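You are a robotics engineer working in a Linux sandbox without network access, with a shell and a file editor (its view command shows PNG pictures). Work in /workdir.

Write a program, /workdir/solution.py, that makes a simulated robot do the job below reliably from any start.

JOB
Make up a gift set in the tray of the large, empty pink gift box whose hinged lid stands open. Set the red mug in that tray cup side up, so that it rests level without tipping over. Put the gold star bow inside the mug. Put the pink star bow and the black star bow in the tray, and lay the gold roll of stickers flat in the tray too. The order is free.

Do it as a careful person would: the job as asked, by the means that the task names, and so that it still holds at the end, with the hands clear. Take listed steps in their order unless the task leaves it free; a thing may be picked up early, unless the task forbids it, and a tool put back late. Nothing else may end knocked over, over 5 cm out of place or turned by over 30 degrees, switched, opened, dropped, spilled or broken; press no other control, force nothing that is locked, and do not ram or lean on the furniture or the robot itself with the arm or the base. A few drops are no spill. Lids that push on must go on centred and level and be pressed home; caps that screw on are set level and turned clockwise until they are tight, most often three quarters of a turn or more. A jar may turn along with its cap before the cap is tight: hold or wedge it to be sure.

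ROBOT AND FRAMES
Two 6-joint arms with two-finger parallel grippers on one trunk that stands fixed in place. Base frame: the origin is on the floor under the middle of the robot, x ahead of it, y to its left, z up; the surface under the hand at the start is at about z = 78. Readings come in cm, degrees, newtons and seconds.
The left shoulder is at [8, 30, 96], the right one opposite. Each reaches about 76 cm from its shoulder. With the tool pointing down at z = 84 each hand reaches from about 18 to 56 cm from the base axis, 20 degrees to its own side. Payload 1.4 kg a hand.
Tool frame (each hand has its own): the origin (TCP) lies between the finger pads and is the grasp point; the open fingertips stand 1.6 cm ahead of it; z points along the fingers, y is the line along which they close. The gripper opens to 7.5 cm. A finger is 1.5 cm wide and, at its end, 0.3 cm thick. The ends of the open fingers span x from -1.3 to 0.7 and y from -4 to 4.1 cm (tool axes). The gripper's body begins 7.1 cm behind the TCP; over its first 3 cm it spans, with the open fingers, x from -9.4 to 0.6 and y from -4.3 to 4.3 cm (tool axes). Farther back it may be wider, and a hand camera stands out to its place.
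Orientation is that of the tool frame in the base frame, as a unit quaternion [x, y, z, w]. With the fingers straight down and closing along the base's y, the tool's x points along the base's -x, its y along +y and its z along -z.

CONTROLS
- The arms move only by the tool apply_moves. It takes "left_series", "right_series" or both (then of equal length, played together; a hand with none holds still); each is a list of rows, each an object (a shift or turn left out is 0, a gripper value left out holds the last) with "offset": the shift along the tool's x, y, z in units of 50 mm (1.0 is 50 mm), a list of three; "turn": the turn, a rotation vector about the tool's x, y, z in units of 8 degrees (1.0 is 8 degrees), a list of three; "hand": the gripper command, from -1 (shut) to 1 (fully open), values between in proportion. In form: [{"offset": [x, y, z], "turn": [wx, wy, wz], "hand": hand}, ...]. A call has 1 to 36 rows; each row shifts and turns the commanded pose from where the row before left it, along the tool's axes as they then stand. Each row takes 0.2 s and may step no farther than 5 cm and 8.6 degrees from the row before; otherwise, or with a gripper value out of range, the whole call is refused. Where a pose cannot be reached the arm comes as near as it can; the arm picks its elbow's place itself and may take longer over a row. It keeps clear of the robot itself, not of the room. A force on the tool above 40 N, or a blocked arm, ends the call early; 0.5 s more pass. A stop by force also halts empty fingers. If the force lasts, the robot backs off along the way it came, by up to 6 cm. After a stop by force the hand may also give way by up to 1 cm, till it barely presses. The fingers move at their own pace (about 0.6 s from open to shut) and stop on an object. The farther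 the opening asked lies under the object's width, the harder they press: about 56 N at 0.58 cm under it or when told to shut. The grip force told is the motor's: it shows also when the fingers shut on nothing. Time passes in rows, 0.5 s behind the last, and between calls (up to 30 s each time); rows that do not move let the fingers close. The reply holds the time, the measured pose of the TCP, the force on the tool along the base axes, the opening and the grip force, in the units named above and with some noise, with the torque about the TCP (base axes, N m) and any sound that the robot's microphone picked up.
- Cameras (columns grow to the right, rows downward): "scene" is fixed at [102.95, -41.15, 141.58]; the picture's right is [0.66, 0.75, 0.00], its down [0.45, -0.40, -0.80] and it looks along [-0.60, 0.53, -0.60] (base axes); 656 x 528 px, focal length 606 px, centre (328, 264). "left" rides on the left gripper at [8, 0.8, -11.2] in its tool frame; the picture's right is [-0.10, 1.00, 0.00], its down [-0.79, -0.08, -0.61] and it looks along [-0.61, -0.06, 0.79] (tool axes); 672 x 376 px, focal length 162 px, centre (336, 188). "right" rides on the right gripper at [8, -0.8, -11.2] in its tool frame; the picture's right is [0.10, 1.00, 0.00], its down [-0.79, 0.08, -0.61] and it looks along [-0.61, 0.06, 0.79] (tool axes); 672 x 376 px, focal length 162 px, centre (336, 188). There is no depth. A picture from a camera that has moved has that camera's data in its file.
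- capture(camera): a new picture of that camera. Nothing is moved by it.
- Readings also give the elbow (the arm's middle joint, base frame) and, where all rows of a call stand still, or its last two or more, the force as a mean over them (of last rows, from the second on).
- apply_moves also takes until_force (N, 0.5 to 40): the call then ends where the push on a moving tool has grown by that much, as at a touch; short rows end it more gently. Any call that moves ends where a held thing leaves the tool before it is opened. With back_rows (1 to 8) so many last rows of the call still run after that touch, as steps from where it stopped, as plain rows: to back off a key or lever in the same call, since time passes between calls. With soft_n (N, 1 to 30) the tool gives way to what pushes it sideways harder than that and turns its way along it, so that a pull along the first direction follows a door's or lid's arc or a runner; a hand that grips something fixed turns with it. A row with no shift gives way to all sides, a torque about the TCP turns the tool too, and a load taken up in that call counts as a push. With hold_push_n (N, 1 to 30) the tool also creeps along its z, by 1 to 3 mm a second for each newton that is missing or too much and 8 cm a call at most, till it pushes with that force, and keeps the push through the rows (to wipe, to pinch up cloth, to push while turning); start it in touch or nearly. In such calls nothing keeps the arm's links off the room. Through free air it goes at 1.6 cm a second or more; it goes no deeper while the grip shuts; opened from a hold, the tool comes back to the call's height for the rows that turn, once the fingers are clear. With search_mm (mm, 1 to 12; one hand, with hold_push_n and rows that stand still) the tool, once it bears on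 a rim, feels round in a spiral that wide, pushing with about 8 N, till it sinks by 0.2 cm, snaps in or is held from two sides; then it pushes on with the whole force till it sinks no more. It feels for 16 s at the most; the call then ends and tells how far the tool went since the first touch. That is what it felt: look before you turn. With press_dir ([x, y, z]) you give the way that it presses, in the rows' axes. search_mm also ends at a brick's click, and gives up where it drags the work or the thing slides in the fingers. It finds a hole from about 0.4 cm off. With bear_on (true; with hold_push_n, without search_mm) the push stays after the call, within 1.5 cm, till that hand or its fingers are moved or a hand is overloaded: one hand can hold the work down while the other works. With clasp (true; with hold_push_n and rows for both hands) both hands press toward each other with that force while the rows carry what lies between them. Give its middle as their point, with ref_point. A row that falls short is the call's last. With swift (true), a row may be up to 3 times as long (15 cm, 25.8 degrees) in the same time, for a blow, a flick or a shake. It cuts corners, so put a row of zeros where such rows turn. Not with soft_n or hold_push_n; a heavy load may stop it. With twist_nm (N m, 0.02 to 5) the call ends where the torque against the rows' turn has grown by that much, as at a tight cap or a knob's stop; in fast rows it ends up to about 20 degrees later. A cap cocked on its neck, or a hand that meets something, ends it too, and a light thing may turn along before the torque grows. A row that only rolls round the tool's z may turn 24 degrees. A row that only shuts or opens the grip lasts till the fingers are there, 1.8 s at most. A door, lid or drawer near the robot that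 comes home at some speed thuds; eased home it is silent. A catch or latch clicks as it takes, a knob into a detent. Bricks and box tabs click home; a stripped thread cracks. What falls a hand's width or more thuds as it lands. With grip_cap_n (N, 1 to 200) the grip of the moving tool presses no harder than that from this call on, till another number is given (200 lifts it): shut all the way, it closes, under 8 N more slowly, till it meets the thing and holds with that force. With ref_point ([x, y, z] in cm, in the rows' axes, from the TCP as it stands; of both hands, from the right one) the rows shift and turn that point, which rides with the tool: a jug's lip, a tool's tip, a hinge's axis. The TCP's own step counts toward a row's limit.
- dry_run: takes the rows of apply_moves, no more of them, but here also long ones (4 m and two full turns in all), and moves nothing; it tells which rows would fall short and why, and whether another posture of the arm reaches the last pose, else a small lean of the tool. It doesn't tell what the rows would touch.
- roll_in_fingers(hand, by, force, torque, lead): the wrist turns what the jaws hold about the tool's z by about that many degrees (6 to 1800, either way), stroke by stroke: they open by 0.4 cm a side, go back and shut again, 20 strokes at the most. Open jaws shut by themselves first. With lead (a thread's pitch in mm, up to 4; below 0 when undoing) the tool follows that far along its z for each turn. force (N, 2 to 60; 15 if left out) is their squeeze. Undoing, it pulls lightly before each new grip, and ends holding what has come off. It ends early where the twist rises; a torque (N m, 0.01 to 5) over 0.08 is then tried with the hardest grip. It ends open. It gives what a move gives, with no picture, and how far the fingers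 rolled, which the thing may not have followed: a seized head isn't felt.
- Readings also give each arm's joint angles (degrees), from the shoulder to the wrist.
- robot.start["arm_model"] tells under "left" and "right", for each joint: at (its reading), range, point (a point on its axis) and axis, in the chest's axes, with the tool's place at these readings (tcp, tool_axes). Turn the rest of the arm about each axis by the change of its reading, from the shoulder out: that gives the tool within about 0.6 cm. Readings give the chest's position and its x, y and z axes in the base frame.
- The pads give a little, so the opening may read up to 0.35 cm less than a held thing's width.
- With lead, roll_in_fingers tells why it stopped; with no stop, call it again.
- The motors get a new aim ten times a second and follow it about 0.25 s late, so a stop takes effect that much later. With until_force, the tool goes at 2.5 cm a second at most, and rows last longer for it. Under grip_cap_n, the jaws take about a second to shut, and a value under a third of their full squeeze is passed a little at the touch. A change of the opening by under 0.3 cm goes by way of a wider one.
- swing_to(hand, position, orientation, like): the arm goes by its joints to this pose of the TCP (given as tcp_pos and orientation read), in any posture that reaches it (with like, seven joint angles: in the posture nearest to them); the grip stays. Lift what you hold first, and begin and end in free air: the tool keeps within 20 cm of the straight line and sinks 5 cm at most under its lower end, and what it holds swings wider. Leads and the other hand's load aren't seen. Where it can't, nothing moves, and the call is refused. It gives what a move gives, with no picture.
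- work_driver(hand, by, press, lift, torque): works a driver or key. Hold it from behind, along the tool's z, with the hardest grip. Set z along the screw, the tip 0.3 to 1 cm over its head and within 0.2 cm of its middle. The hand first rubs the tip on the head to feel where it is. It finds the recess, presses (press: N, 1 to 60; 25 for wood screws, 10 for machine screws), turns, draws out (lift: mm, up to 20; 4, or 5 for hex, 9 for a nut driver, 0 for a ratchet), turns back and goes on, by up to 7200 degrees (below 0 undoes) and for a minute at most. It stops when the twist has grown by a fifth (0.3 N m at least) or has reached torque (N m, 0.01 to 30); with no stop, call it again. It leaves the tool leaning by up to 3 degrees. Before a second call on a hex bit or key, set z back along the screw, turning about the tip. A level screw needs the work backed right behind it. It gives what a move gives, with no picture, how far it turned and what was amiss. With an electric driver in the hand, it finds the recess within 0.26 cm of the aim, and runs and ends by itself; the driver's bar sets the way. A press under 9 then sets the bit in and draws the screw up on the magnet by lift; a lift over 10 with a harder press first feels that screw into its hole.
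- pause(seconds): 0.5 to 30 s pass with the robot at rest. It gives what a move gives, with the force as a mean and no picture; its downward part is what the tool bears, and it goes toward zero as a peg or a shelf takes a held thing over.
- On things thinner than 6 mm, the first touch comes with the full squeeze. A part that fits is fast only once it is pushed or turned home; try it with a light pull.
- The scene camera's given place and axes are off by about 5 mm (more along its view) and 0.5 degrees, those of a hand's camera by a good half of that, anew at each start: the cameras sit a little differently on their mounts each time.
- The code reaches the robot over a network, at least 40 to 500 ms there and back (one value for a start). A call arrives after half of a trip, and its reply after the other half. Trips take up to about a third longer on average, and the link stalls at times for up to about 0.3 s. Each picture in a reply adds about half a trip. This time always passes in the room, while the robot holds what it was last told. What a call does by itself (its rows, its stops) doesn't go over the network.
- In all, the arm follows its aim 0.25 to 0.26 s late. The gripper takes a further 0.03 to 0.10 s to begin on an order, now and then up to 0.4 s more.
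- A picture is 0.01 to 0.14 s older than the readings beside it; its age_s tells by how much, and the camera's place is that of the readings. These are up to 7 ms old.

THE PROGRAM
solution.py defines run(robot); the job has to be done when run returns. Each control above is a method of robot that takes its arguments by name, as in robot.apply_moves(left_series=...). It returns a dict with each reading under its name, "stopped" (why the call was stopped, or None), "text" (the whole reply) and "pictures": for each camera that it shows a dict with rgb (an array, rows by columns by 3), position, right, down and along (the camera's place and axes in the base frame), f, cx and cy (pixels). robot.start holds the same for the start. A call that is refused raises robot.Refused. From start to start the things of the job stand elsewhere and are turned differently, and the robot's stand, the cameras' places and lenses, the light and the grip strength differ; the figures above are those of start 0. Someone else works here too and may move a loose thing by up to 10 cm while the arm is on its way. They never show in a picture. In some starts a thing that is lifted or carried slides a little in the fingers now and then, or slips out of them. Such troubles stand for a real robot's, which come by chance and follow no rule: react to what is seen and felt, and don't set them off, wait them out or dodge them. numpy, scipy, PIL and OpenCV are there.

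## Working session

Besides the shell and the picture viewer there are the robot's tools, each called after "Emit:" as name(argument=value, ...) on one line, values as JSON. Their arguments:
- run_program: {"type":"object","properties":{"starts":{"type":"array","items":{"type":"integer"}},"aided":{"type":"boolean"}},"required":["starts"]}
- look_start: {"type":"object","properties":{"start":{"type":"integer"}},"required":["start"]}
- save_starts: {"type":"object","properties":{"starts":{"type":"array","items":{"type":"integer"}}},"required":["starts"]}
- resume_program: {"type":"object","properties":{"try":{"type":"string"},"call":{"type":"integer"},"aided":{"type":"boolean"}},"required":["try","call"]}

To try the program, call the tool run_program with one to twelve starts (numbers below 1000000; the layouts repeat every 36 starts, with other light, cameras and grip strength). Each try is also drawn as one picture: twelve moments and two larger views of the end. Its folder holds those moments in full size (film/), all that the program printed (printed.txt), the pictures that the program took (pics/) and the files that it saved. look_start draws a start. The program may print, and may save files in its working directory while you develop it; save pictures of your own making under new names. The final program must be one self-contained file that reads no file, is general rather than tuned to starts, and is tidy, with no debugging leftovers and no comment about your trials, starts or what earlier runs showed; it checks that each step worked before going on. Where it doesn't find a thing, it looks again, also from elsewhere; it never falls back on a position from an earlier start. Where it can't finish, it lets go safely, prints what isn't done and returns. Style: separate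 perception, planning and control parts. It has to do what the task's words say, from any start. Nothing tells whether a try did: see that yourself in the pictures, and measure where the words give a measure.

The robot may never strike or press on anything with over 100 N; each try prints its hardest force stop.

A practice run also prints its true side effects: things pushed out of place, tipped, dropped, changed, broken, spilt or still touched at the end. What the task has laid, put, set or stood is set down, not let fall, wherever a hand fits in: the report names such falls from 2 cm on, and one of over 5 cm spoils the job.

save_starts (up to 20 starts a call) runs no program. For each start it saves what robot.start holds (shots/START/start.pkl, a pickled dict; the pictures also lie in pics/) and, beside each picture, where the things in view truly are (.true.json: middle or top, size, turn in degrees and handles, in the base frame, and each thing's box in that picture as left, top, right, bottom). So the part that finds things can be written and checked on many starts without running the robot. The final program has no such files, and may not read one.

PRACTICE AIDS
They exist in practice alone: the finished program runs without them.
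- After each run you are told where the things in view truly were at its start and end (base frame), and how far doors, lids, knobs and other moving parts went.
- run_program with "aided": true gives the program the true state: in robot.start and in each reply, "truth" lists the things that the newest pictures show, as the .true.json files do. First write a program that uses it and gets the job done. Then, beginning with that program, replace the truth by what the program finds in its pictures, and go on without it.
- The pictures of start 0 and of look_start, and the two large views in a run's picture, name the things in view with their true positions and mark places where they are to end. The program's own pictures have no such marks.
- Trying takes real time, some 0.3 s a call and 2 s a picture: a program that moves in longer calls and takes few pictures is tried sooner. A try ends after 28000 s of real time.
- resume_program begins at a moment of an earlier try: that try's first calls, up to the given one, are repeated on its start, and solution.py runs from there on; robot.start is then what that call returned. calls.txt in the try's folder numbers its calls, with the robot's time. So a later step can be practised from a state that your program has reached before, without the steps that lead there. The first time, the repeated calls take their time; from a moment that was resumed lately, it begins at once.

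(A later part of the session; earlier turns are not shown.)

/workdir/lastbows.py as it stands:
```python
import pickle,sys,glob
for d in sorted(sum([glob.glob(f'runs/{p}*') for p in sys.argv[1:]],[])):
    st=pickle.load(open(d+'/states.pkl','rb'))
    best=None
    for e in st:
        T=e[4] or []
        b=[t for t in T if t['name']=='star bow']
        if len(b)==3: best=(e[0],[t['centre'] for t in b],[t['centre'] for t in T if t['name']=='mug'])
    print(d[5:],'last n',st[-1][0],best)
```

Emit:
run_program(starts=[412,414,416,418,419,420,421,422,423,424,425,427], aided=true)

```text
start 412: the program ran to its end; ended at 326 s after 201 calls; force stops 0; side effects: none; picture: runs/037_start412/film.png
truly, at the start (base frame, cm): mug middle [59.2, 18.4, 82.7], turned 172.0 degrees; pink large magnetic gift box tray top [72.0, -9.0, 78.2], turned -92.0 degrees; star bow middle [47.7, 16.1, 78.9], turned 152.0 degrees; star bow middle [37.2, 15.5, 78.9], turned -105.0 degrees; star bow middle [29.3, 35.2, 78.9], turned -5.0 degrees; seal sticker roll middle [38.6, -22.1, 79.5], turned -91.0 degrees; cord offcut middle [41.9, -27.0, 78.2]; black rag middle [42.4, -3.0, 78.2]; ribbon spool middle [63.0, 59.0, 79.4], turned -164.0 degrees; large magnetic gift box middle [72.0, -9.0, 81.5], turned -92.0 degrees
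truly, at the end (base frame, cm): mug middle [68.3, 0.6, 83.0], turned -141.0 degrees; pink large magnetic gift box tray top [72.0, -9.0, 78.2], turned -92.0 degrees; star bow middle [69.7, -20.0, 79.2], turned -167.0 degrees; star bow middle [66.2, -14.0, 79.2], turned -116.0 degrees; seal sticker roll middle [69.8, -7.6, 79.8], turned -127.0 degrees; ribbon spool middle [63.0, 59.0, 79.4], turned -164.0 degrees; cord offcut middle [41.9, -27.0, 78.2]; sliding gift box middle [61.0, 75.0, 80.2], turned -180.0 degrees
truly, parts that move: gold magnetic gift box lid turns from 0 (shut) to 125 (open) degrees: -0 at the start, -0 to -0 on the way, -0 at the end; pink sliding gift box ribbon tab turns from -150 (shut) to 150 (open) degrees: -0 at the start, -0 to -0 on the way, -0 at the end; pink large magnetic gift box lid turns from 0 (shut) to 125 (open) degrees: 125 at the start, 125 to 125 on the way, 125 at the end; pink sliding gift box drawer slides from 0 (shut) to 100 (open) mm: -0 at the start, -0 to -0 on the way, -0 at the end; gold magnetic gift box ribbon tab turns from -150 (shut) to 150 (open) degrees: 0 at the start, 0 to 0 on the way, 0 at the end; pink large magnetic gift box ribbon tab turns from -150 (shut) to 150 (open) degrees: -124.6 at the start, -124.6 to -124.6 on the way, -124.6 at the end
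The gift set is made up.

start 414: the program ran to its end; ended at 288 s after 163 calls; force stops 0; side effects: none; picture: runs/037_start414/film.png
truly, at the start (base frame, cm): mug middle [53.2, 22.7, 82.7], turned 118.0 degrees; pink large magnetic gift box tray top [67.0, -14.0, 78.2], turned -92.0 degrees; star bow middle [28.0, 27.6, 78.9], turned 4.0 degrees; star bow middle [47.3, 10.4, 78.9], turned -66.0 degrees; star bow middle [27.5, 17.8, 78.9], turned -111.0 degrees; seal sticker roll middle [32.2, -25.3, 79.5], turned 107.0 degrees; cord offcut middle [36.9, -32.0, 78.2]; black rag middle [37.4, -8.0, 78.2]; ribbon spool middle [58.0, 54.0, 79.4], turned -164.0 degrees; large magnetic gift box middle [67.0, -14.0, 81.5], turned -92.0 degrees; gold magnetic gift box ribbon tab middle [75.8, 20.0, 79.3], turned to 0.0 degrees (shut -150.0, open 150.0); pink sliding gift box ribbon tab middle [78.4, 44.0, 80.3], turned to -0.0 degrees (shut -150.0, open 150.0); gold magnetic gift box lid middle [80.8, 20.0, 82.9], turned to -0.0 degrees (shut 0.0, open 125.0); sliding gift box middle [56.0, 70.0, 80.2], turned -180.0 degrees; magnetic gift box middle [82.0, 20.0, 80.5], turned -90.0 degrees
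truly, at the end (base frame, cm): mug middle [61.9, -2.2, 83.0], turned 24.0 degrees; pink large magnetic gift box tray top [67.0, -14.0, 78.2], turned -92.0 degrees; star bow middle [59.9, -3.4, 79.9], turned -94.0 degrees; star bow middle [73.0, -23.3, 79.2], turned -106.0 degrees; star bow middle [61.4, -23.0, 79.2], turned -168.0 degrees; seal sticker roll middle [60.0, -13.7, 79.8], turned 94.0 degrees; cord offcut middle [36.9, -32.0, 78.2]; ribbon spool middle [58.0, 54.0, 79.4], turned -164.0 degrees; sliding gift box middle [56.0, 70.0, 80.2], turned -180.0 degrees
truly, parts that move: gold magnetic gift box ribbon tab turns from -150 (shut) to 150 (open) degrees: 0 at the start, 0 to 0 on the way, 0 at the end; pink sliding gift box ribbon tab turns from -150 (shut) to 150 (open) degrees: -0 at the start, -0 to -0 on the way, -0 at the end; gold magnetic gift box lid turns from 0 (shut) to 125 (open) degrees: -0 at the start, -0 to -0 on the way, -0 at the end; pink sliding gift box drawer slides from 0 (shut) to 100 (open) mm: -0 at the start, -0 to -0 on the way, -0 at the end; pink large magnetic gift box lid turns from 0 (shut) to 125 (open) degrees: 125 at the start, 125 to 125 on the way, 125 at the end; pink large magnetic gift box ribbon tab turns from -150 (shut) to 150 (open) degrees: -124.6 at the start, -124.6 to -124.6 on the way, -124.6 at the end; pink magnetic gift box ribbon tab turns from -150 (shut) to 150 (open) degrees: 0 at the start, 0 to 0 on the way, 0 at the end
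The gift set is made up.

start 416: the program ran to its end; ended at 239 s after 158 calls; force stops 0; side effects: none; picture: runs/037_start416/film.png
truly, at the start (base frame, cm): mug middle [64.0, -16.0, 82.7], turned 118.0 degrees; pink large magnetic gift box tray top [72.0, -49.0, 78.2], turned -92.0 degrees; star bow middle [55.1, -0.2, 78.9], turned 69.0 degrees; star bow middle [49.7, -20.9, 78.9], turned -115.0 degrees; star bow middle [33.8, -24.0, 78.9], turned 75.0 degrees; seal sticker roll middle [39.0, -56.3, 79.5], turned -86.0 degrees; black rag middle [42.4, -43.0, 78.2]; sliding gift box middle [61.0, 35.0, 80.2], turned -180.0 degrees; ribbon spool middle [63.0, 19.0, 79.4], turned -164.0 degrees; smoothing block middle [61.0, 52.0, 79.1], turned -100.0 degrees; pink magnetic gift box ribbon tab middle [73.3, 33.0, 79.6], turned to 0.0 degrees (shut -150.0, open 150.0); large magnetic gift box middle [72.0, -49.0, 81.5], turned -92.0 degrees; cord offcut middle [41.9, -67.0, 78.2]; pink magnetic gift box lid middle [79.6, 33.0, 83.9], turned to -0.0 degrees (shut 0.0, open 125.0); magnetic gift box middle [81.0, 33.0, 81.0], turned -90.0 degrees; gold magnetic gift box ribbon tab middle [80.8, -15.0, 79.3], turned to 0.0 degrees (shut -150.0, open 150.0)
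truly, at the end (base frame, cm): mug middle [66.5, -58.5, 83.0], turned 47.0 degrees; pink large magnetic gift box tray top [72.0, -49.0, 78.2], turned -92.0 degrees; star bow middle [65.0, -60.0, 79.9], turned -5.0 degrees; star bow middle [71.1, -42.5, 79.2], turned -138.0 degrees; star bow middle [65.5, -38.2, 79.2], turned 55.0 degrees; seal sticker roll middle [68.0, -49.9, 79.8], turned -24.0 degrees; cord offcut middle [41.9, -67.0, 78.2]; black rag middle [42.4, -43.0, 78.2]; smoothing block middle [61.0, 52.0, 79.1], turned -100.0 degrees; sliding gift box middle [61.0, 35.0, 80.2], turned -180.0 degrees; large magnetic gift box middle [72.0, -49.0, 81.5], turned -92.0 degrees
truly, parts that move: pink magnetic gift box ribbon tab turns from -150 (shut) to 150 (open) degrees: 0 at the start, 0 to 0 on the way, 0 at the end; pink magnetic gift box lid turns from 0 (shut) to 125 (open) degrees: -0 at the start, -0 to -0 on the way, -0 at the end; gold magnetic gift box ribbon tab turns from -150 (shut) to 150 (open) degrees: 0 at the start, 0 to 0 on the way, 0 at the end; pink sliding gift box ribbon tab turns from -150 (shut) to 150 (open) degrees: -0 at the start, -0 to -0 on the way, -0 at the end; gold magnetic gift box lid turns from 0 (shut) to 125 (open) degrees: -0 at the start, -0 to -0 on the way, -0 at the end; pink sliding gift box drawer slides from 0 (shut) to 100 (open) mm: -0 at the start, -0 to -0 on the way, -0 at the end; pink large magnetic gift box lid turns from 0 (shut) to 125 (open) degrees: 125 at the start, 125 to 125 on the way, 125 at the end; pink large magnetic gift box ribbon tab turns from -150 (shut) to 150 (open) degrees: -124.6 at the start, -124.6 to -124.6 on the way, -124.6 at the end
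The gift set is made up.

start 418: the program ran to its end; ended at 290 s after 193 calls; force stops 0; side effects: none; picture: runs/037_start418/film.png
truly, at the start (base frame, cm): mug middle [57.0, 18.9, 82.7], turned 34.0 degrees; pink large magnetic gift box tray top [72.0, -14.0, 78.2], turned -92.0 degrees; star bow middle [47.3, 29.3, 78.9], turned 180.0 degrees; star bow middle [30.5, 13.6, 78.9], turned -154.0 degrees; star bow middle [38.1, 27.4, 78.9], turned 98.0 degrees; seal sticker roll middle [31.5, -23.1, 79.5], turned -48.0 degrees; cord offcut middle [41.9, -32.0, 78.2]; black rag middle [42.4, -8.0, 78.2]; ribbon spool middle [63.0, 54.0, 79.4], turned -164.0 degrees; large magnetic gift box middle [72.0, -14.0, 81.5], turned -92.0 degrees; gold magnetic gift box ribbon tab middle [80.8, 20.0, 79.3], turned to 0.0 degrees (shut -150.0, open 150.0)
truly, at the end (base frame, cm): mug middle [69.0, -3.4, 83.0], turned 4.0 degrees; pink large magnetic gift box tray top [72.0, -14.0, 78.2], turned -92.0 degrees; star bow middle [68.8, -26.3, 79.2], turned 129.0 degrees; star bow middle [68.0, -19.4, 79.2], turned 12.0 degrees; seal sticker roll middle [68.2, -11.1, 79.8], turned -104.0 degrees; cord offcut middle [41.9, -32.0, 78.2]; ribbon spool middle [63.0, 54.0, 79.4], turned -164.0 degrees
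truly, parts that move: gold magnetic gift box ribbon tab turns from -150 (shut) to 150 (open) degrees: 0 at the start, 0 to 0 on the way, 0 at the end; pink sliding gift box ribbon tab turns from -150 (shut) to 150 (open) degrees: -0 at the start, -0 to -0 on the way, -0 at the end; gold magnetic gift box lid turns from 0 (shut) to 125 (open) degrees: -0 at the start, -0 to -0 on the way, -0 at the end; pink large magnetic gift box lid turns from 0 (shut) to 125 (open) degrees: 125 at the start, 125 to 125 on the way, 125 at the end; pink large magnetic gift box ribbon tab turns from -150 (shut) to 150 (open) degrees: -124.6 at the start, -124.6 to -124.6 on the way, -124.6 at the end
The gift set is made up.

start 419: the program ran to its end; ended at 312 s after 206 calls; force stops 0; side effects: none; picture: runs/037_start419/film.png
truly, at the start (base frame, cm): mug middle [63.2, 19.7, 82.7], turned -159.0 degrees; pink large magnetic gift box tray top [67.0, -9.0, 78.2], turned -92.0 degrees; star bow middle [38.1, 42.5, 78.9], turned 169.0 degrees; star bow middle [35.5, 14.8, 78.9], turned -116.0 degrees; star bow middle [38.9, 33.9, 78.9], turned 23.0 degrees; seal sticker roll middle [26.9, -21.3, 79.5], turned 98.0 degrees; cord offcut middle [36.9, -27.0, 78.2]; black rag middle [37.4, -3.0, 78.2]; ribbon spool middle [58.0, 59.0, 79.4], turned -164.0 degrees; large magnetic gift box middle [67.0, -9.0, 81.5], turned -92.0 degrees; gold magnetic gift box ribbon tab middle [75.8, 25.0, 79.3], turned to 0.0 degrees (shut -150.0, open 150.0); gold magnetic gift box lid middle [80.8, 25.0, 82.9], turned to -0.0 degrees (shut 0.0, open 125.0); magnetic gift box middle [82.0, 25.0, 80.5], turned -90.0 degrees
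truly, at the end (base frame, cm): mug middle [62.3, 1.7, 83.0], turned -157.0 degrees; pink large magnetic gift box tray top [67.0, -9.0, 78.2], turned -92.0 degrees; star bow middle [73.5, -18.3, 79.2], turned -162.0 degrees; star bow middle [61.1, -18.0, 79.2], turned -88.0 degrees; seal sticker roll middle [63.0, -8.7, 79.8], turned 58.0 degrees; ribbon spool middle [58.0, 59.0, 79.4], turned -164.0 degrees; cord offcut middle [36.9, -27.0, 78.2]
truly, parts that move: gold magnetic gift box ribbon tab turns from -150 (shut) to 150 (open) degrees: 0 at the start, 0 to 0 on the way, 0 at the end; gold magnetic gift box lid turns from 0 (shut) to 125 (open) degrees: -0 at the start, -0 to -0 on the way, -0 at the end; pink magnetic gift box ribbon tab turns from -150 (shut) to 150 (open) degrees: 0 at the start, 0 to 0 on the way, 0 at the end; pink sliding gift box ribbon tab turns from -150 (shut) to 150 (open) degrees: -0 at the start, -0 to -0 on the way, -0 at the end; pink sliding gift box drawer slides from 0 (shut) to 100 (open) mm: -0 at the start, -0 to -0 on the way, -0 at the end; pink large magnetic gift box lid turns from 0 (shut) to 125 (open) degrees: 125 at the start, 125 to 125 on the way, 125 at the end; pink large magnetic gift box ribbon tab turns from -150 (shut) to 150 (open) degrees: -124.6 at the start, -124.6 to -124.6 on the way, -124.6 at the end
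Setback: the black star bow is not where it was
The gift set is made up.

start 420: the program ran to its end; ended at 253 s after 174 calls; force stops 0; side effects: none; picture: runs/037_start420/film.png
truly, at the start (base frame, cm): mug middle [56.2, 31.0, 82.7], turned 99.0 degrees; pink large magnetic gift box tray top [72.0, -9.0, 78.2], turned -92.0 degrees; star bow middle [50.2, 43.7, 78.9], turned -98.0 degrees; star bow middle [42.3, 23.2, 78.9], turned -14.0 degrees; star bow middle [34.5, 16.1, 78.9], turned 15.0 degrees; seal sticker roll middle [54.1, -20.0, 79.5], turned 6.0 degrees; cord offcut middle [41.9, -27.0, 78.2]; black rag middle [42.4, -3.0, 78.2]; ribbon spool middle [63.0, 59.0, 79.4], turned -164.0 degrees; sliding gift box middle [61.0, 75.0, 80.2], turned -180.0 degrees; large magnetic gift box middle [72.0, -9.0, 81.5], turned -92.0 degrees
truly, at the end (base frame, cm): mug middle [67.7, 2.6, 83.0], turned 24.0 degrees; star bow middle [69.9, -6.8, 79.2], turned -67.0 degrees; star bow middle [66.0, -12.4, 79.2], turned -26.0 degrees; seal sticker roll middle [69.0, -18.8, 79.8], turned -16.0 degrees; cord offcut middle [41.9, -27.0, 78.2]; ribbon spool middle [63.0, 59.0, 79.4], turned -164.0 degrees
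truly, parts that move: pink sliding gift box ribbon tab turns from -150 (shut) to 150 (open) degrees: -0 at the start, -0 to -0 on the way, -0 at the end; gold magnetic gift box ribbon tab turns from -150 (shut) to 150 (open) degrees: 0 at the start, 0 to 0 on the way, 0 at the end; gold magnetic gift box lid turns from 0 (shut) to 125 (open) degrees: -0 at the start, -0 to -0 on the way, -0 at the end; pink magnetic gift box lid turns from 0 (shut) to 125 (open) degrees: -0 at the start, -0 to -0 on the way, -0 at the end; pink sliding gift box drawer slides from 0 (shut) to 100 (open) mm: -0 at the start, -0 to -0 on the way, -0 at the end; pink large magnetic gift box lid turns from 0 (shut) to 125 (open) degrees: 125 at the start, 125 to 125 on the way, 125 at the end; pink large magnetic gift box ribbon tab turns from -150 (shut) to 150 (open) degrees: -124.6 at the start, -125 to -124.6 on the way, -125 at the end
The gift set is made up.

start 421: the program ran to its end; ended at 359 s after 228 calls; force stops 0; side effects: none; picture: runs/037_start421/film.png
truly, at the start (base frame, cm): mug middle [57.6, 18.4, 82.7], turned 2.0 degrees; pink large magnetic gift box tray top [67.0, -14.0, 78.2], turned -92.0 degrees; star bow middle [32.4, 34.1, 78.9], turned 40.0 degrees; star bow middle [32.1, 11.8, 78.9], turned -4.0 degrees; star bow middle [23.0, 27.9, 79.0], turned 32.0 degrees; seal sticker roll middle [35.5, -24.1, 79.5], turned -53.0 degrees; cord offcut middle [36.9, -32.0, 78.2]; black rag middle [37.4, -8.0, 78.2]; ribbon spool middle [58.0, 54.0, 79.4], turned -164.0 degrees; large magnetic gift box middle [67.0, -14.0, 81.5], turned -92.0 degrees; gold magnetic gift box ribbon tab middle [75.8, 20.0, 79.3], turned to 0.0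 degrees (shut -150.0, open 150.0); pink sliding gift box ribbon tab middle [78.4, 44.0, 80.3], turned to -0.0 degrees (shut -150.0, open 150.0); gold magnetic gift box lid middle [80.8, 20.0, 82.9], turned to -0.0 degrees (shut 0.0, open 125.0); sliding gift box middle [56.0, 70.0, 80.2], turned -180.0 degrees; magnetic gift box middle [82.0, 20.0, 80.5], turned -90.0 degrees
truly, at the end (base frame, cm): mug middle [61.9, -23.8, 83.0], turned -20.0 degrees; pink large magnetic gift box tray top [67.0, -14.0, 78.2], turned -92.0 degrees; star bow middle [60.8, -23.5, 79.9], turned -4.0 degrees; star bow middle [71.6, -18.8, 79.2], turned -12.0 degrees; star bow middle [64.3, -14.6, 79.2], turned -95.0 degrees; seal sticker roll middle [63.4, -5.5, 79.8], turned -1.0 degrees; cord offcut middle [36.9, -32.0, 78.2]; ribbon spool middle [58.0, 54.0, 79.4], turned -164.0 degrees; sliding gift box middle [56.0, 70.0, 80.2], turned -180.0 degrees; smoothing block middle [56.0, 87.0, 79.1], turned -100.0 degrees
truly, parts that move: gold magnetic gift box ribbon tab turns from -150 (shut) to 150 (open) degrees: 0 at the start, 0 to 0 on the way, 0 at the end; pink sliding gift box ribbon tab turns from -150 (shut) to 150 (open) degrees: -0 at the start, -0 to -0 on the way, -0 at the end; gold magnetic gift box lid turns from 0 (shut) to 125 (open) degrees: -0 at the start, -0 to -0 on the way, -0 at the end; pink sliding gift box drawer slides from 0 (shut) to 100 (open) mm: -0 at the start, -0 to -0 on the way, -0 at the end; pink large magnetic gift box lid turns from 0 (shut) to 125 (open) degrees: 125 at the start, 125 to 125 on the way, 125 at the end; pink large magnetic gift box ribbon tab turns from -150 (shut) to 150 (open) degrees: -124.6 at the start, -124.6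 to -124.6 on the way, -124.6 at the end
The gift set is made up.

start 422: the program ran to its end; ended at 326 s after 206 calls; force stops 0; side effects: none; picture: runs/037_start422/film.png
truly, at the start (base frame, cm): mug middle [70.1, 29.9, 82.7], turned 13.0 degrees; pink large magnetic gift box tray top [72.0, -9.0, 78.2], turned -92.0 degrees; star bow middle [58.4, 31.6, 78.9], turned -25.0 degrees; star bow middle [35.6, 13.3, 78.9], turned 148.0 degrees; star bow middle [45.9, 32.4, 78.9], turned -9.0 degrees; seal sticker roll middle [46.9, -19.6, 79.5], turned 88.0 degrees; cord offcut middle [41.9, -27.0, 78.2]; black rag middle [42.4, -3.0, 78.2]; ribbon spool middle [63.0, 59.0, 79.4], turned -164.0 degrees; large magnetic gift box middle [72.0, -9.0, 81.5], turned -92.0 degrees; gold magnetic gift box ribbon tab middle [80.8, 25.0, 79.3], turned to 0.0 degrees (shut -150.0, open 150.0)
truly, at the end (base frame, cm): mug middle [67.3, 0.9, 83.0], turned -25.0 degrees; pink large magnetic gift box tray top [72.0, -9.0, 78.2], turned -92.0 degrees; star bow middle [65.9, 1.4, 79.9], turned -61.0 degrees; star bow middle [64.8, -13.8, 79.2], turned 88.0 degrees; star bow middle [68.4, -19.5, 79.2], turned -116.0 degrees; seal sticker roll middle [68.2, -7.8, 79.8], turned 110.0 degrees; cord offcut middle [41.9, -27.0, 78.2]; ribbon spool middle [63.0, 59.0, 79.4], turned -164.0 degrees; sliding gift box middle [61.0, 75.0, 80.2], turned -180.0 degrees
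truly, parts that move: gold magnetic gift box ribbon tab turns from -150 (shut) to 150 (open) degrees: 0 at the start, 0 to 0 on the way, 0 at the end; gold magnetic gift box lid turns from 0 (shut) to 125 (open) degrees: -0 at the start, -0 to -0 on the way, -0 at the end; pink sliding gift box drawer slides from 0 (shut) to 100 (open) mm: -0 at the start, -0 to -0 on the way, -0 at the end; pink sliding gift box ribbon tab turns from -150 (shut) to 150 (open) degrees: -0 at the start, -0 to -0 on the way, -0 at the end; pink large magnetic gift box lid turns from 0 (shut) to 125 (open) degrees: 125 at the start, 125 to 125 on the way, 125 at the end; pink large magnetic gift box ribbon tab turns from -150 (shut) to 150 (open) degrees: -124.6 at the start, -124.6 to -124.6 on the way, -124.6 at the end
Setback: the gold roll of stickers is not where it was
The gift set is made up.

start 423: the program ran to its end; ended at 318 s after 166 calls; force stops 0; side effects: none; picture: runs/037_start423/film.png
truly, at the start (base frame, cm): mug middle [63.1, 16.8, 82.7], turned -9.0 degrees; pink large magnetic gift box tray top [72.0, -9.0, 78.2], turned -92.0 degrees; star bow middle [42.7, 32.9, 78.9], turned -54.0 degrees; star bow middle [50.2, 9.8, 78.9], turned 168.0 degrees; star bow middle [31.7, 31.6, 78.9], turned 38.0 degrees; seal sticker roll middle [47.4, -22.0, 79.5], turned -180.0 degrees; cord offcut middle [41.9, -27.0, 78.2]; black rag middle [42.4, -3.0, 78.2]; ribbon spool middle [63.0, 59.0, 79.4], turned -164.0 degrees; large magnetic gift box middle [72.0, -9.0, 81.5], turned -92.0 degrees; gold magnetic gift box ribbon tab middle [80.8, 25.0, 79.3], turned to 0.0 degrees (shut -150.0, open 150.0)
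truly, at the end (base frame, cm): mug middle [67.8, 1.3, 83.0], turned -19.0 degrees; pink large magnetic gift box tray top [72.0, -9.0, 78.2], turned -92.0 degrees; star bow middle [68.9, -19.9, 79.2], turned 115.0 degrees; star bow middle [64.6, -13.8, 79.2], turned -32.0 degrees; seal sticker roll middle [68.1, -7.7, 79.8], turned 167.0 degrees; cord offcut middle [41.9, -27.0, 78.2]
truly, parts that move: gold magnetic gift box ribbon tab turns from -150 (shut) to 150 (open) degrees: 0 at the start, 0 to 0 on the way, 0 at the end; pink sliding gift box ribbon tab turns from -150 (shut) to 150 (open) degrees: -0 at the start, -0 to -0 on the way, -0 at the end; gold magnetic gift box lid turns from 0 (shut) to 125 (open) degrees: -0 at the start, -0 to -0 on the way, -0 at the end; pink large magnetic gift box lid turns from 0 (shut) to 125 (open) degrees: 125 at the start, 125 to 125 on the way, 125 at the end; pink sliding gift box drawer slides from 0 (shut) to 100 (open) mm: -0 at the start, -0 to -0 on the way, -0 at the end; pink large magnetic gift box ribbon tab turns from -150 (shut) to 150 (open) degrees: -124.6 at the start, -124.6 to -124.6 on the way, -124.6 at the end
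The gift set is made up.

start 424: the program ran to its end; ended at 254 s after 176 calls; force stops 0; side effects: none; picture: runs/037_start424/film.png
truly, at the start (base frame, cm): mug middle [60.6, 35.5, 82.7], turned 3.0 degrees; pink large magnetic gift box tray top [72.0, 1.0, 78.2], turned -92.0 degrees; star bow middle [42.1, 48.9, 78.9], turned 89.0 degrees; star bow middle [41.8, 20.8, 78.9], turned 77.0 degrees; star bow middle [34.1, 37.4, 78.9], turned -122.0 degrees; seal sticker roll middle [48.0, -7.6, 79.5], turned 96.0 degrees; cord offcut middle [41.9, -17.0, 78.2]; black rag middle [42.4, 7.0, 78.2]; ribbon spool middle [63.0, 69.0, 79.4], turned -164.0 degrees; sliding gift box middle [61.0, 85.0, 80.2], turned -180.0 degrees
truly, at the end (base frame, cm): mug middle [66.9, 13.5, 83.0], turned 7.0 degrees; pink large magnetic gift box tray top [72.0, 1.0, 78.2], turned -92.0 degrees; star bow middle [65.3, 13.7, 79.9], turned 86.0 degrees; star bow middle [69.6, 7.5, 79.2], turned 72.0 degrees; star bow middle [68.6, 0.4, 79.2], turned -148.0 degrees; seal sticker roll middle [67.7, -7.5, 79.8], turned 48.0 degrees; ribbon spool middle [63.0, 69.0, 79.4], turned -164.0 degrees; cord offcut middle [41.9, -17.0, 78.2]
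truly, parts that move: gold magnetic gift box ribbon tab turns from -150 (shut) to 150 (open) degrees: 0 at the start, 0 to 0 on the way, 0 at the end; pink sliding gift box ribbon tab turns from -150 (shut) to 150 (open) degrees: -0 at the start, -0 to -0 on the way, -0 at the end; gold magnetic gift box lid turns from 0 (shut) to 125 (open) degrees: -0 at the start, -0 to -0 on the way, -0 at the end; pink sliding gift box drawer slides from 0 (shut) to 100 (open) mm: -0 at the start, -0 to -0 on the way, -0 at the end; pink large magnetic gift box lid turns from 0 (shut) to 125 (open) degrees: 125 at the start, 125 to 125 on the way, 125 at the end; pink large magnetic gift box ribbon tab turns from -150 (shut) to 150 (open) degrees: -124.6 at the start, -124.6 to -124.6 on the way, -124.6 at the end
Setback: the black star bow is not where it was
The gift set is made up.

start 425: the program ran to its end; ended at 289 s after 171 calls; force stops 0; side effects: none; picture: runs/037_start425/film.png
truly, at the start (base frame, cm): mug middle [65.8, 18.1, 82.7], turned 157.0 degrees; pink large magnetic gift box tray top [67.0, -9.0, 78.2], turned -92.0 degrees; star bow middle [38.4, 43.9, 78.9], turned -132.0 degrees; star bow middle [33.4, 15.0, 78.9], turned -86.0 degrees; star bow middle [23.9, 29.3, 78.9], turned 79.0 degrees; seal sticker roll middle [26.4, -23.5, 79.5], turned -172.0 degrees; cord offcut middle [36.9, -27.0, 78.2]; black rag middle [37.4, -3.0, 78.2]; ribbon spool middle [58.0, 59.0, 79.4], turned -164.0 degrees; large magnetic gift box middle [67.0, -9.0, 81.5], turned -92.0 degrees; gold magnetic gift box ribbon tab middle [75.8, 25.0, 79.3], turned to 0.0 degrees (shut -150.0, open 150.0); gold magnetic gift box lid middle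 [80.8, 25.0, 82.9], turned to -0.0 degrees (shut 0.0, open 125.0); magnetic gift box middle [82.0, 25.0, 80.5], turned -90.0 degrees; pink sliding gift box ribbon tab middle [78.4, 49.0, 80.3], turned to -0.0 degrees (shut -150.0, open 150.0)
truly, at the end (base frame, cm): mug middle [62.8, 0.9, 83.0], turned 146.0 degrees; pink large magnetic gift box tray top [67.0, -9.0, 78.2], turned -92.0 degrees; star bow middle [64.3, 0.0, 79.9], turned -153.0 degrees; star bow middle [64.2, -18.6, 79.2], turned -153.0 degrees; star bow middle [73.4, -18.2, 79.2], turned 0.0 degrees; seal sticker roll middle [61.7, -8.8, 79.8], turned 113.0 degrees; ribbon spool middle [58.0, 59.0, 79.4], turned -164.0 degrees; cord offcut middle [36.9, -27.0, 78.2]
truly, parts that move: gold magnetic gift box ribbon tab turns from -150 (shut) to 150 (open) degrees: 0 at the start, 0 to 0 on the way, 0 at the end; gold magnetic gift box lid turns from 0 (shut) to 125 (open) degrees: -0 at the start, -0 to -0 on the way, -0 at the end; pink sliding gift box ribbon tab turns from -150 (shut) to 150 (open) degrees: -0 at the start, -0 to -0 on the way, -0 at the end; pink magnetic gift box ribbon tab turns from -150 (shut) to 150 (open) degrees: 0 at the start, 0 to 0 on the way, 0 at the end; pink large magnetic gift box lid turns from 0 (shut) to 125 (open) degrees: 125 at the start, 125 to 125 on the way, 125 at the end; pink large magnetic gift box ribbon tab turns from -150 (shut) to 150 (open) degrees: -124.6 at the start, -124.6 to -124.6 on the way, -124.6 at the end; pink sliding gift box drawer slides from 0 (shut) to 100 (open) mm: -0 at the start, -0 to -0 on the way, -0 at the end
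Setback: the black star bow is not where it was
The gift set is made up.

start 427: the program ran to its end; ended at 285 s after 164 calls; force stops 0; side effects: none; picture: runs/037_start427/film.png
truly, at the start (base frame, cm): mug middle [53.6, 28.3, 82.7], turned -154.0 degrees; pink large magnetic gift box tray top [62.0, -9.0, 78.2], turned -92.0 degrees; star bow middle [42.1, 16.9, 78.9], turned -80.0 degrees; star bow middle [32.3, 13.2, 78.9], turned 169.0 degrees; star bow middle [23.5, 32.7, 78.9], turned 174.0 degrees; seal sticker roll middle [29.0, -21.7, 79.5], turned 83.0 degrees; cord offcut middle [31.9, -27.0, 78.2]; ribbon spool middle [53.0, 59.0, 79.4], turned -164.0 degrees; sliding gift box middle [51.0, 75.0, 80.2], turned -180.0 degrees; black rag middle [32.4, -3.0, 78.2]; large magnetic gift box middle [62.0, -9.0, 81.5], turned -92.0 degrees; smoothing block middle [51.0, 92.0, 79.1], turned -100.0 degrees; pink magnetic gift box lid middle [69.6, 73.0, 83.9], turned to -0.0 degrees (shut 0.0, open 125.0)
truly, at the end (base frame, cm): mug middle [54.9, -8.3, 83.0], turned 117.0 degrees; pink large magnetic gift box tray top [62.0, -9.0, 78.2], turned -92.0 degrees; star bow middle [67.5, -17.2, 79.2], turned 122.0 degrees; star bow middle [59.4, 0.4, 79.2], turned -168.0 degrees; seal sticker roll middle [59.4, -17.7, 79.8], turned 34.0 degrees; ribbon spool middle [53.0, 59.0, 79.4], turned -164.0 degrees; sliding gift box middle [51.0, 75.0, 80.2], turned -180.0 degrees; cord offcut middle [31.9, -27.0, 78.2]
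truly, parts that move: pink magnetic gift box lid turns from 0 (shut) to 125 (open) degrees: -0 at the start, -0 to -0 on the way, -0 at the end; gold magnetic gift box ribbon tab turns from -150 (shut) to 150 (open) degrees: 0 at the start, 0 to 0 on the way, 0 at the end; gold magnetic gift box lid turns from 0 (shut) to 125 (open) degrees: -0 at the start, -0 to -0 on the way, -0 at the end; pink sliding gift box ribbon tab turns from -150 (shut) to 150 (open) degrees: -0 at the start, -0 to -0 on the way, -0 at the end; pink sliding gift box drawer slides from 0 (shut) to 100 (open) mm: -0 at the start, -0 to -0 on the way, -0 at the end; pink large magnetic gift box lid turns from 0 (shut) to 125 (open) degrees: 125 at the start, 125 to 125 on the way, 125 at the end; pink large magnetic gift box ribbon tab turns from -150 (shut) to 150 (open) degrees: -124.6 at the start, -124.6 to -124.6 on the way, -124.6 at the end
The gift set is made up.
```

```bash
cd /workdir && ls && wc -l src/*.py && python3 lastbows.py 037
```

```text
a_mug.py
allplan.sh
bowset.py
build.sh
cal0.pkl
cal1.pkl
calset.pkl
calset.py
crop.py
ctl.py
data.py
devlib.py
e1.py
e2.py
e3.py
e4.py
e5.py
e6.py
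e7.py
ed.py
flip.pkl
jumps.py
lastbows.py
layouts.txt
lg.sh
load.py
mkmugset.py
mont.py
mugres.pkl
mugs.py
mugset.pkl
named.pkl
ov.py
pics
pnp0.py
replay.py
runs
shots
slides.py
slides2.py
sm.sh
solution.py
src
src_bak3
src_bak4
src_bak5
src_bak6
src_bak7
src_bak8
st0.pkl
start0
t_a.py
t_beam.py
t_bows.py
t_box.py
t_cal.py
t_cal2.py
t_cal3.py
t_crop.py
t_d.py
t_dims.py
t_err.py
t_false.py
t_fb.py
t_feat.py
t_flip.py
t_geo.py
t_held.py
t_held2.py
t_held3.py
t_l.py
t_lag.py
t_learn.py
t_like.py
t_map.py
t_maps.py
t_model.py
t_mount.py
t_mug.py
t_mug2.py
t_mug3.py
t_mug4.py
t_mug5.py
t_named.py
t_plan.py
t_reach.py
t_size.py
t_size2.py
t_size3.py
t_size4.py
t_size5.py
t_slide.py
t_start.py
t_start2.py
t_trav.py
t_trav2.py
t_wb.py
t_x.py
v
x1.py
x_nocal.py
x_slip.py
x_trav.py
    88 src/dev.py
    47 src/p0_head.py
   235 src/p1_geom.py
   326 src/p2a_perception.py
   244 src/p2b_things.py
   275 src/p2c_world.py
   514 src/p3_planning.py
   170 src/p4_control.py
   328 src/p5_job.py
  2227 total
037_start412 last n 201 (108, [[61.3, 18.1, 79.6], [69.7, -20.0, 79.2], [29.3, 35.2, 78.9]], [[59.2, 18.4, 82.7]])
037_start414 last n 161 (161, [[59.9, -3.4, 79.9], [73.0, -23.3, 79.2], [61.4, -23.0, 79.2]], [[61.9, -2.2, 83.0]])
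037_start416 last n 158 (158, [[65.0, -60.0, 79.9], [71.1, -42.5, 79.2], [65.5, -38.2, 79.2]], [[66.5, -58.5, 83.0]])
037_start418 last n 193 (91, [[55.5, 17.8, 79.6], [68.8, -26.3, 79.2], [38.1, 27.4, 78.9]], [[57.0, 18.9, 82.7]])
037_start419 last n 206 (32, [[65.6, 20.2, 79.6], [35.5, 14.8, 78.9], [38.9, 33.9, 78.9]], [[63.2, 19.7, 82.7]])
037_start420 last n 174 (170, [[66.3, 1.5, 79.9], [69.9, -6.8, 79.2], [66.0, -12.4, 79.2]], [[67.7, 2.6, 83.0]])
037_start421 last n 228 (228, [[60.8, -23.5, 79.9], [71.6, -18.8, 79.2], [64.3, -14.6, 79.2]], [[61.9, -23.8, 83.0]])
037_start422 last n 206 (206, [[65.9, 1.4, 79.9], [64.8, -13.8, 79.2], [68.4, -19.5, 79.2]], [[67.3, 0.9, 83.0]])
037_start423 last n 166 (126, [[61.9, 17.0, 79.6], [68.9, -19.9, 79.2], [64.6, -13.8, 79.2]], [[63.1, 16.8, 82.7]])
037_start424 last n 176 (176, [[65.3, 13.7, 79.9], [69.6, 7.5, 79.2], [68.6, 0.4, 79.2]], [[66.9, 13.5, 83.0]])
037_start425 last n 171 (171, [[64.3, 0.0, 79.9], [64.2, -18.6, 79.2], [73.4, -18.2, 79.2]], [[62.8, 0.9, 83.0]])
037_start427 last n 164 (164, [[56.2, -9.7, 79.9], [67.5, -17.2, 79.2], [59.4, 0.4, 79.2]], [[54.9, -8.3, 83.0]])
```

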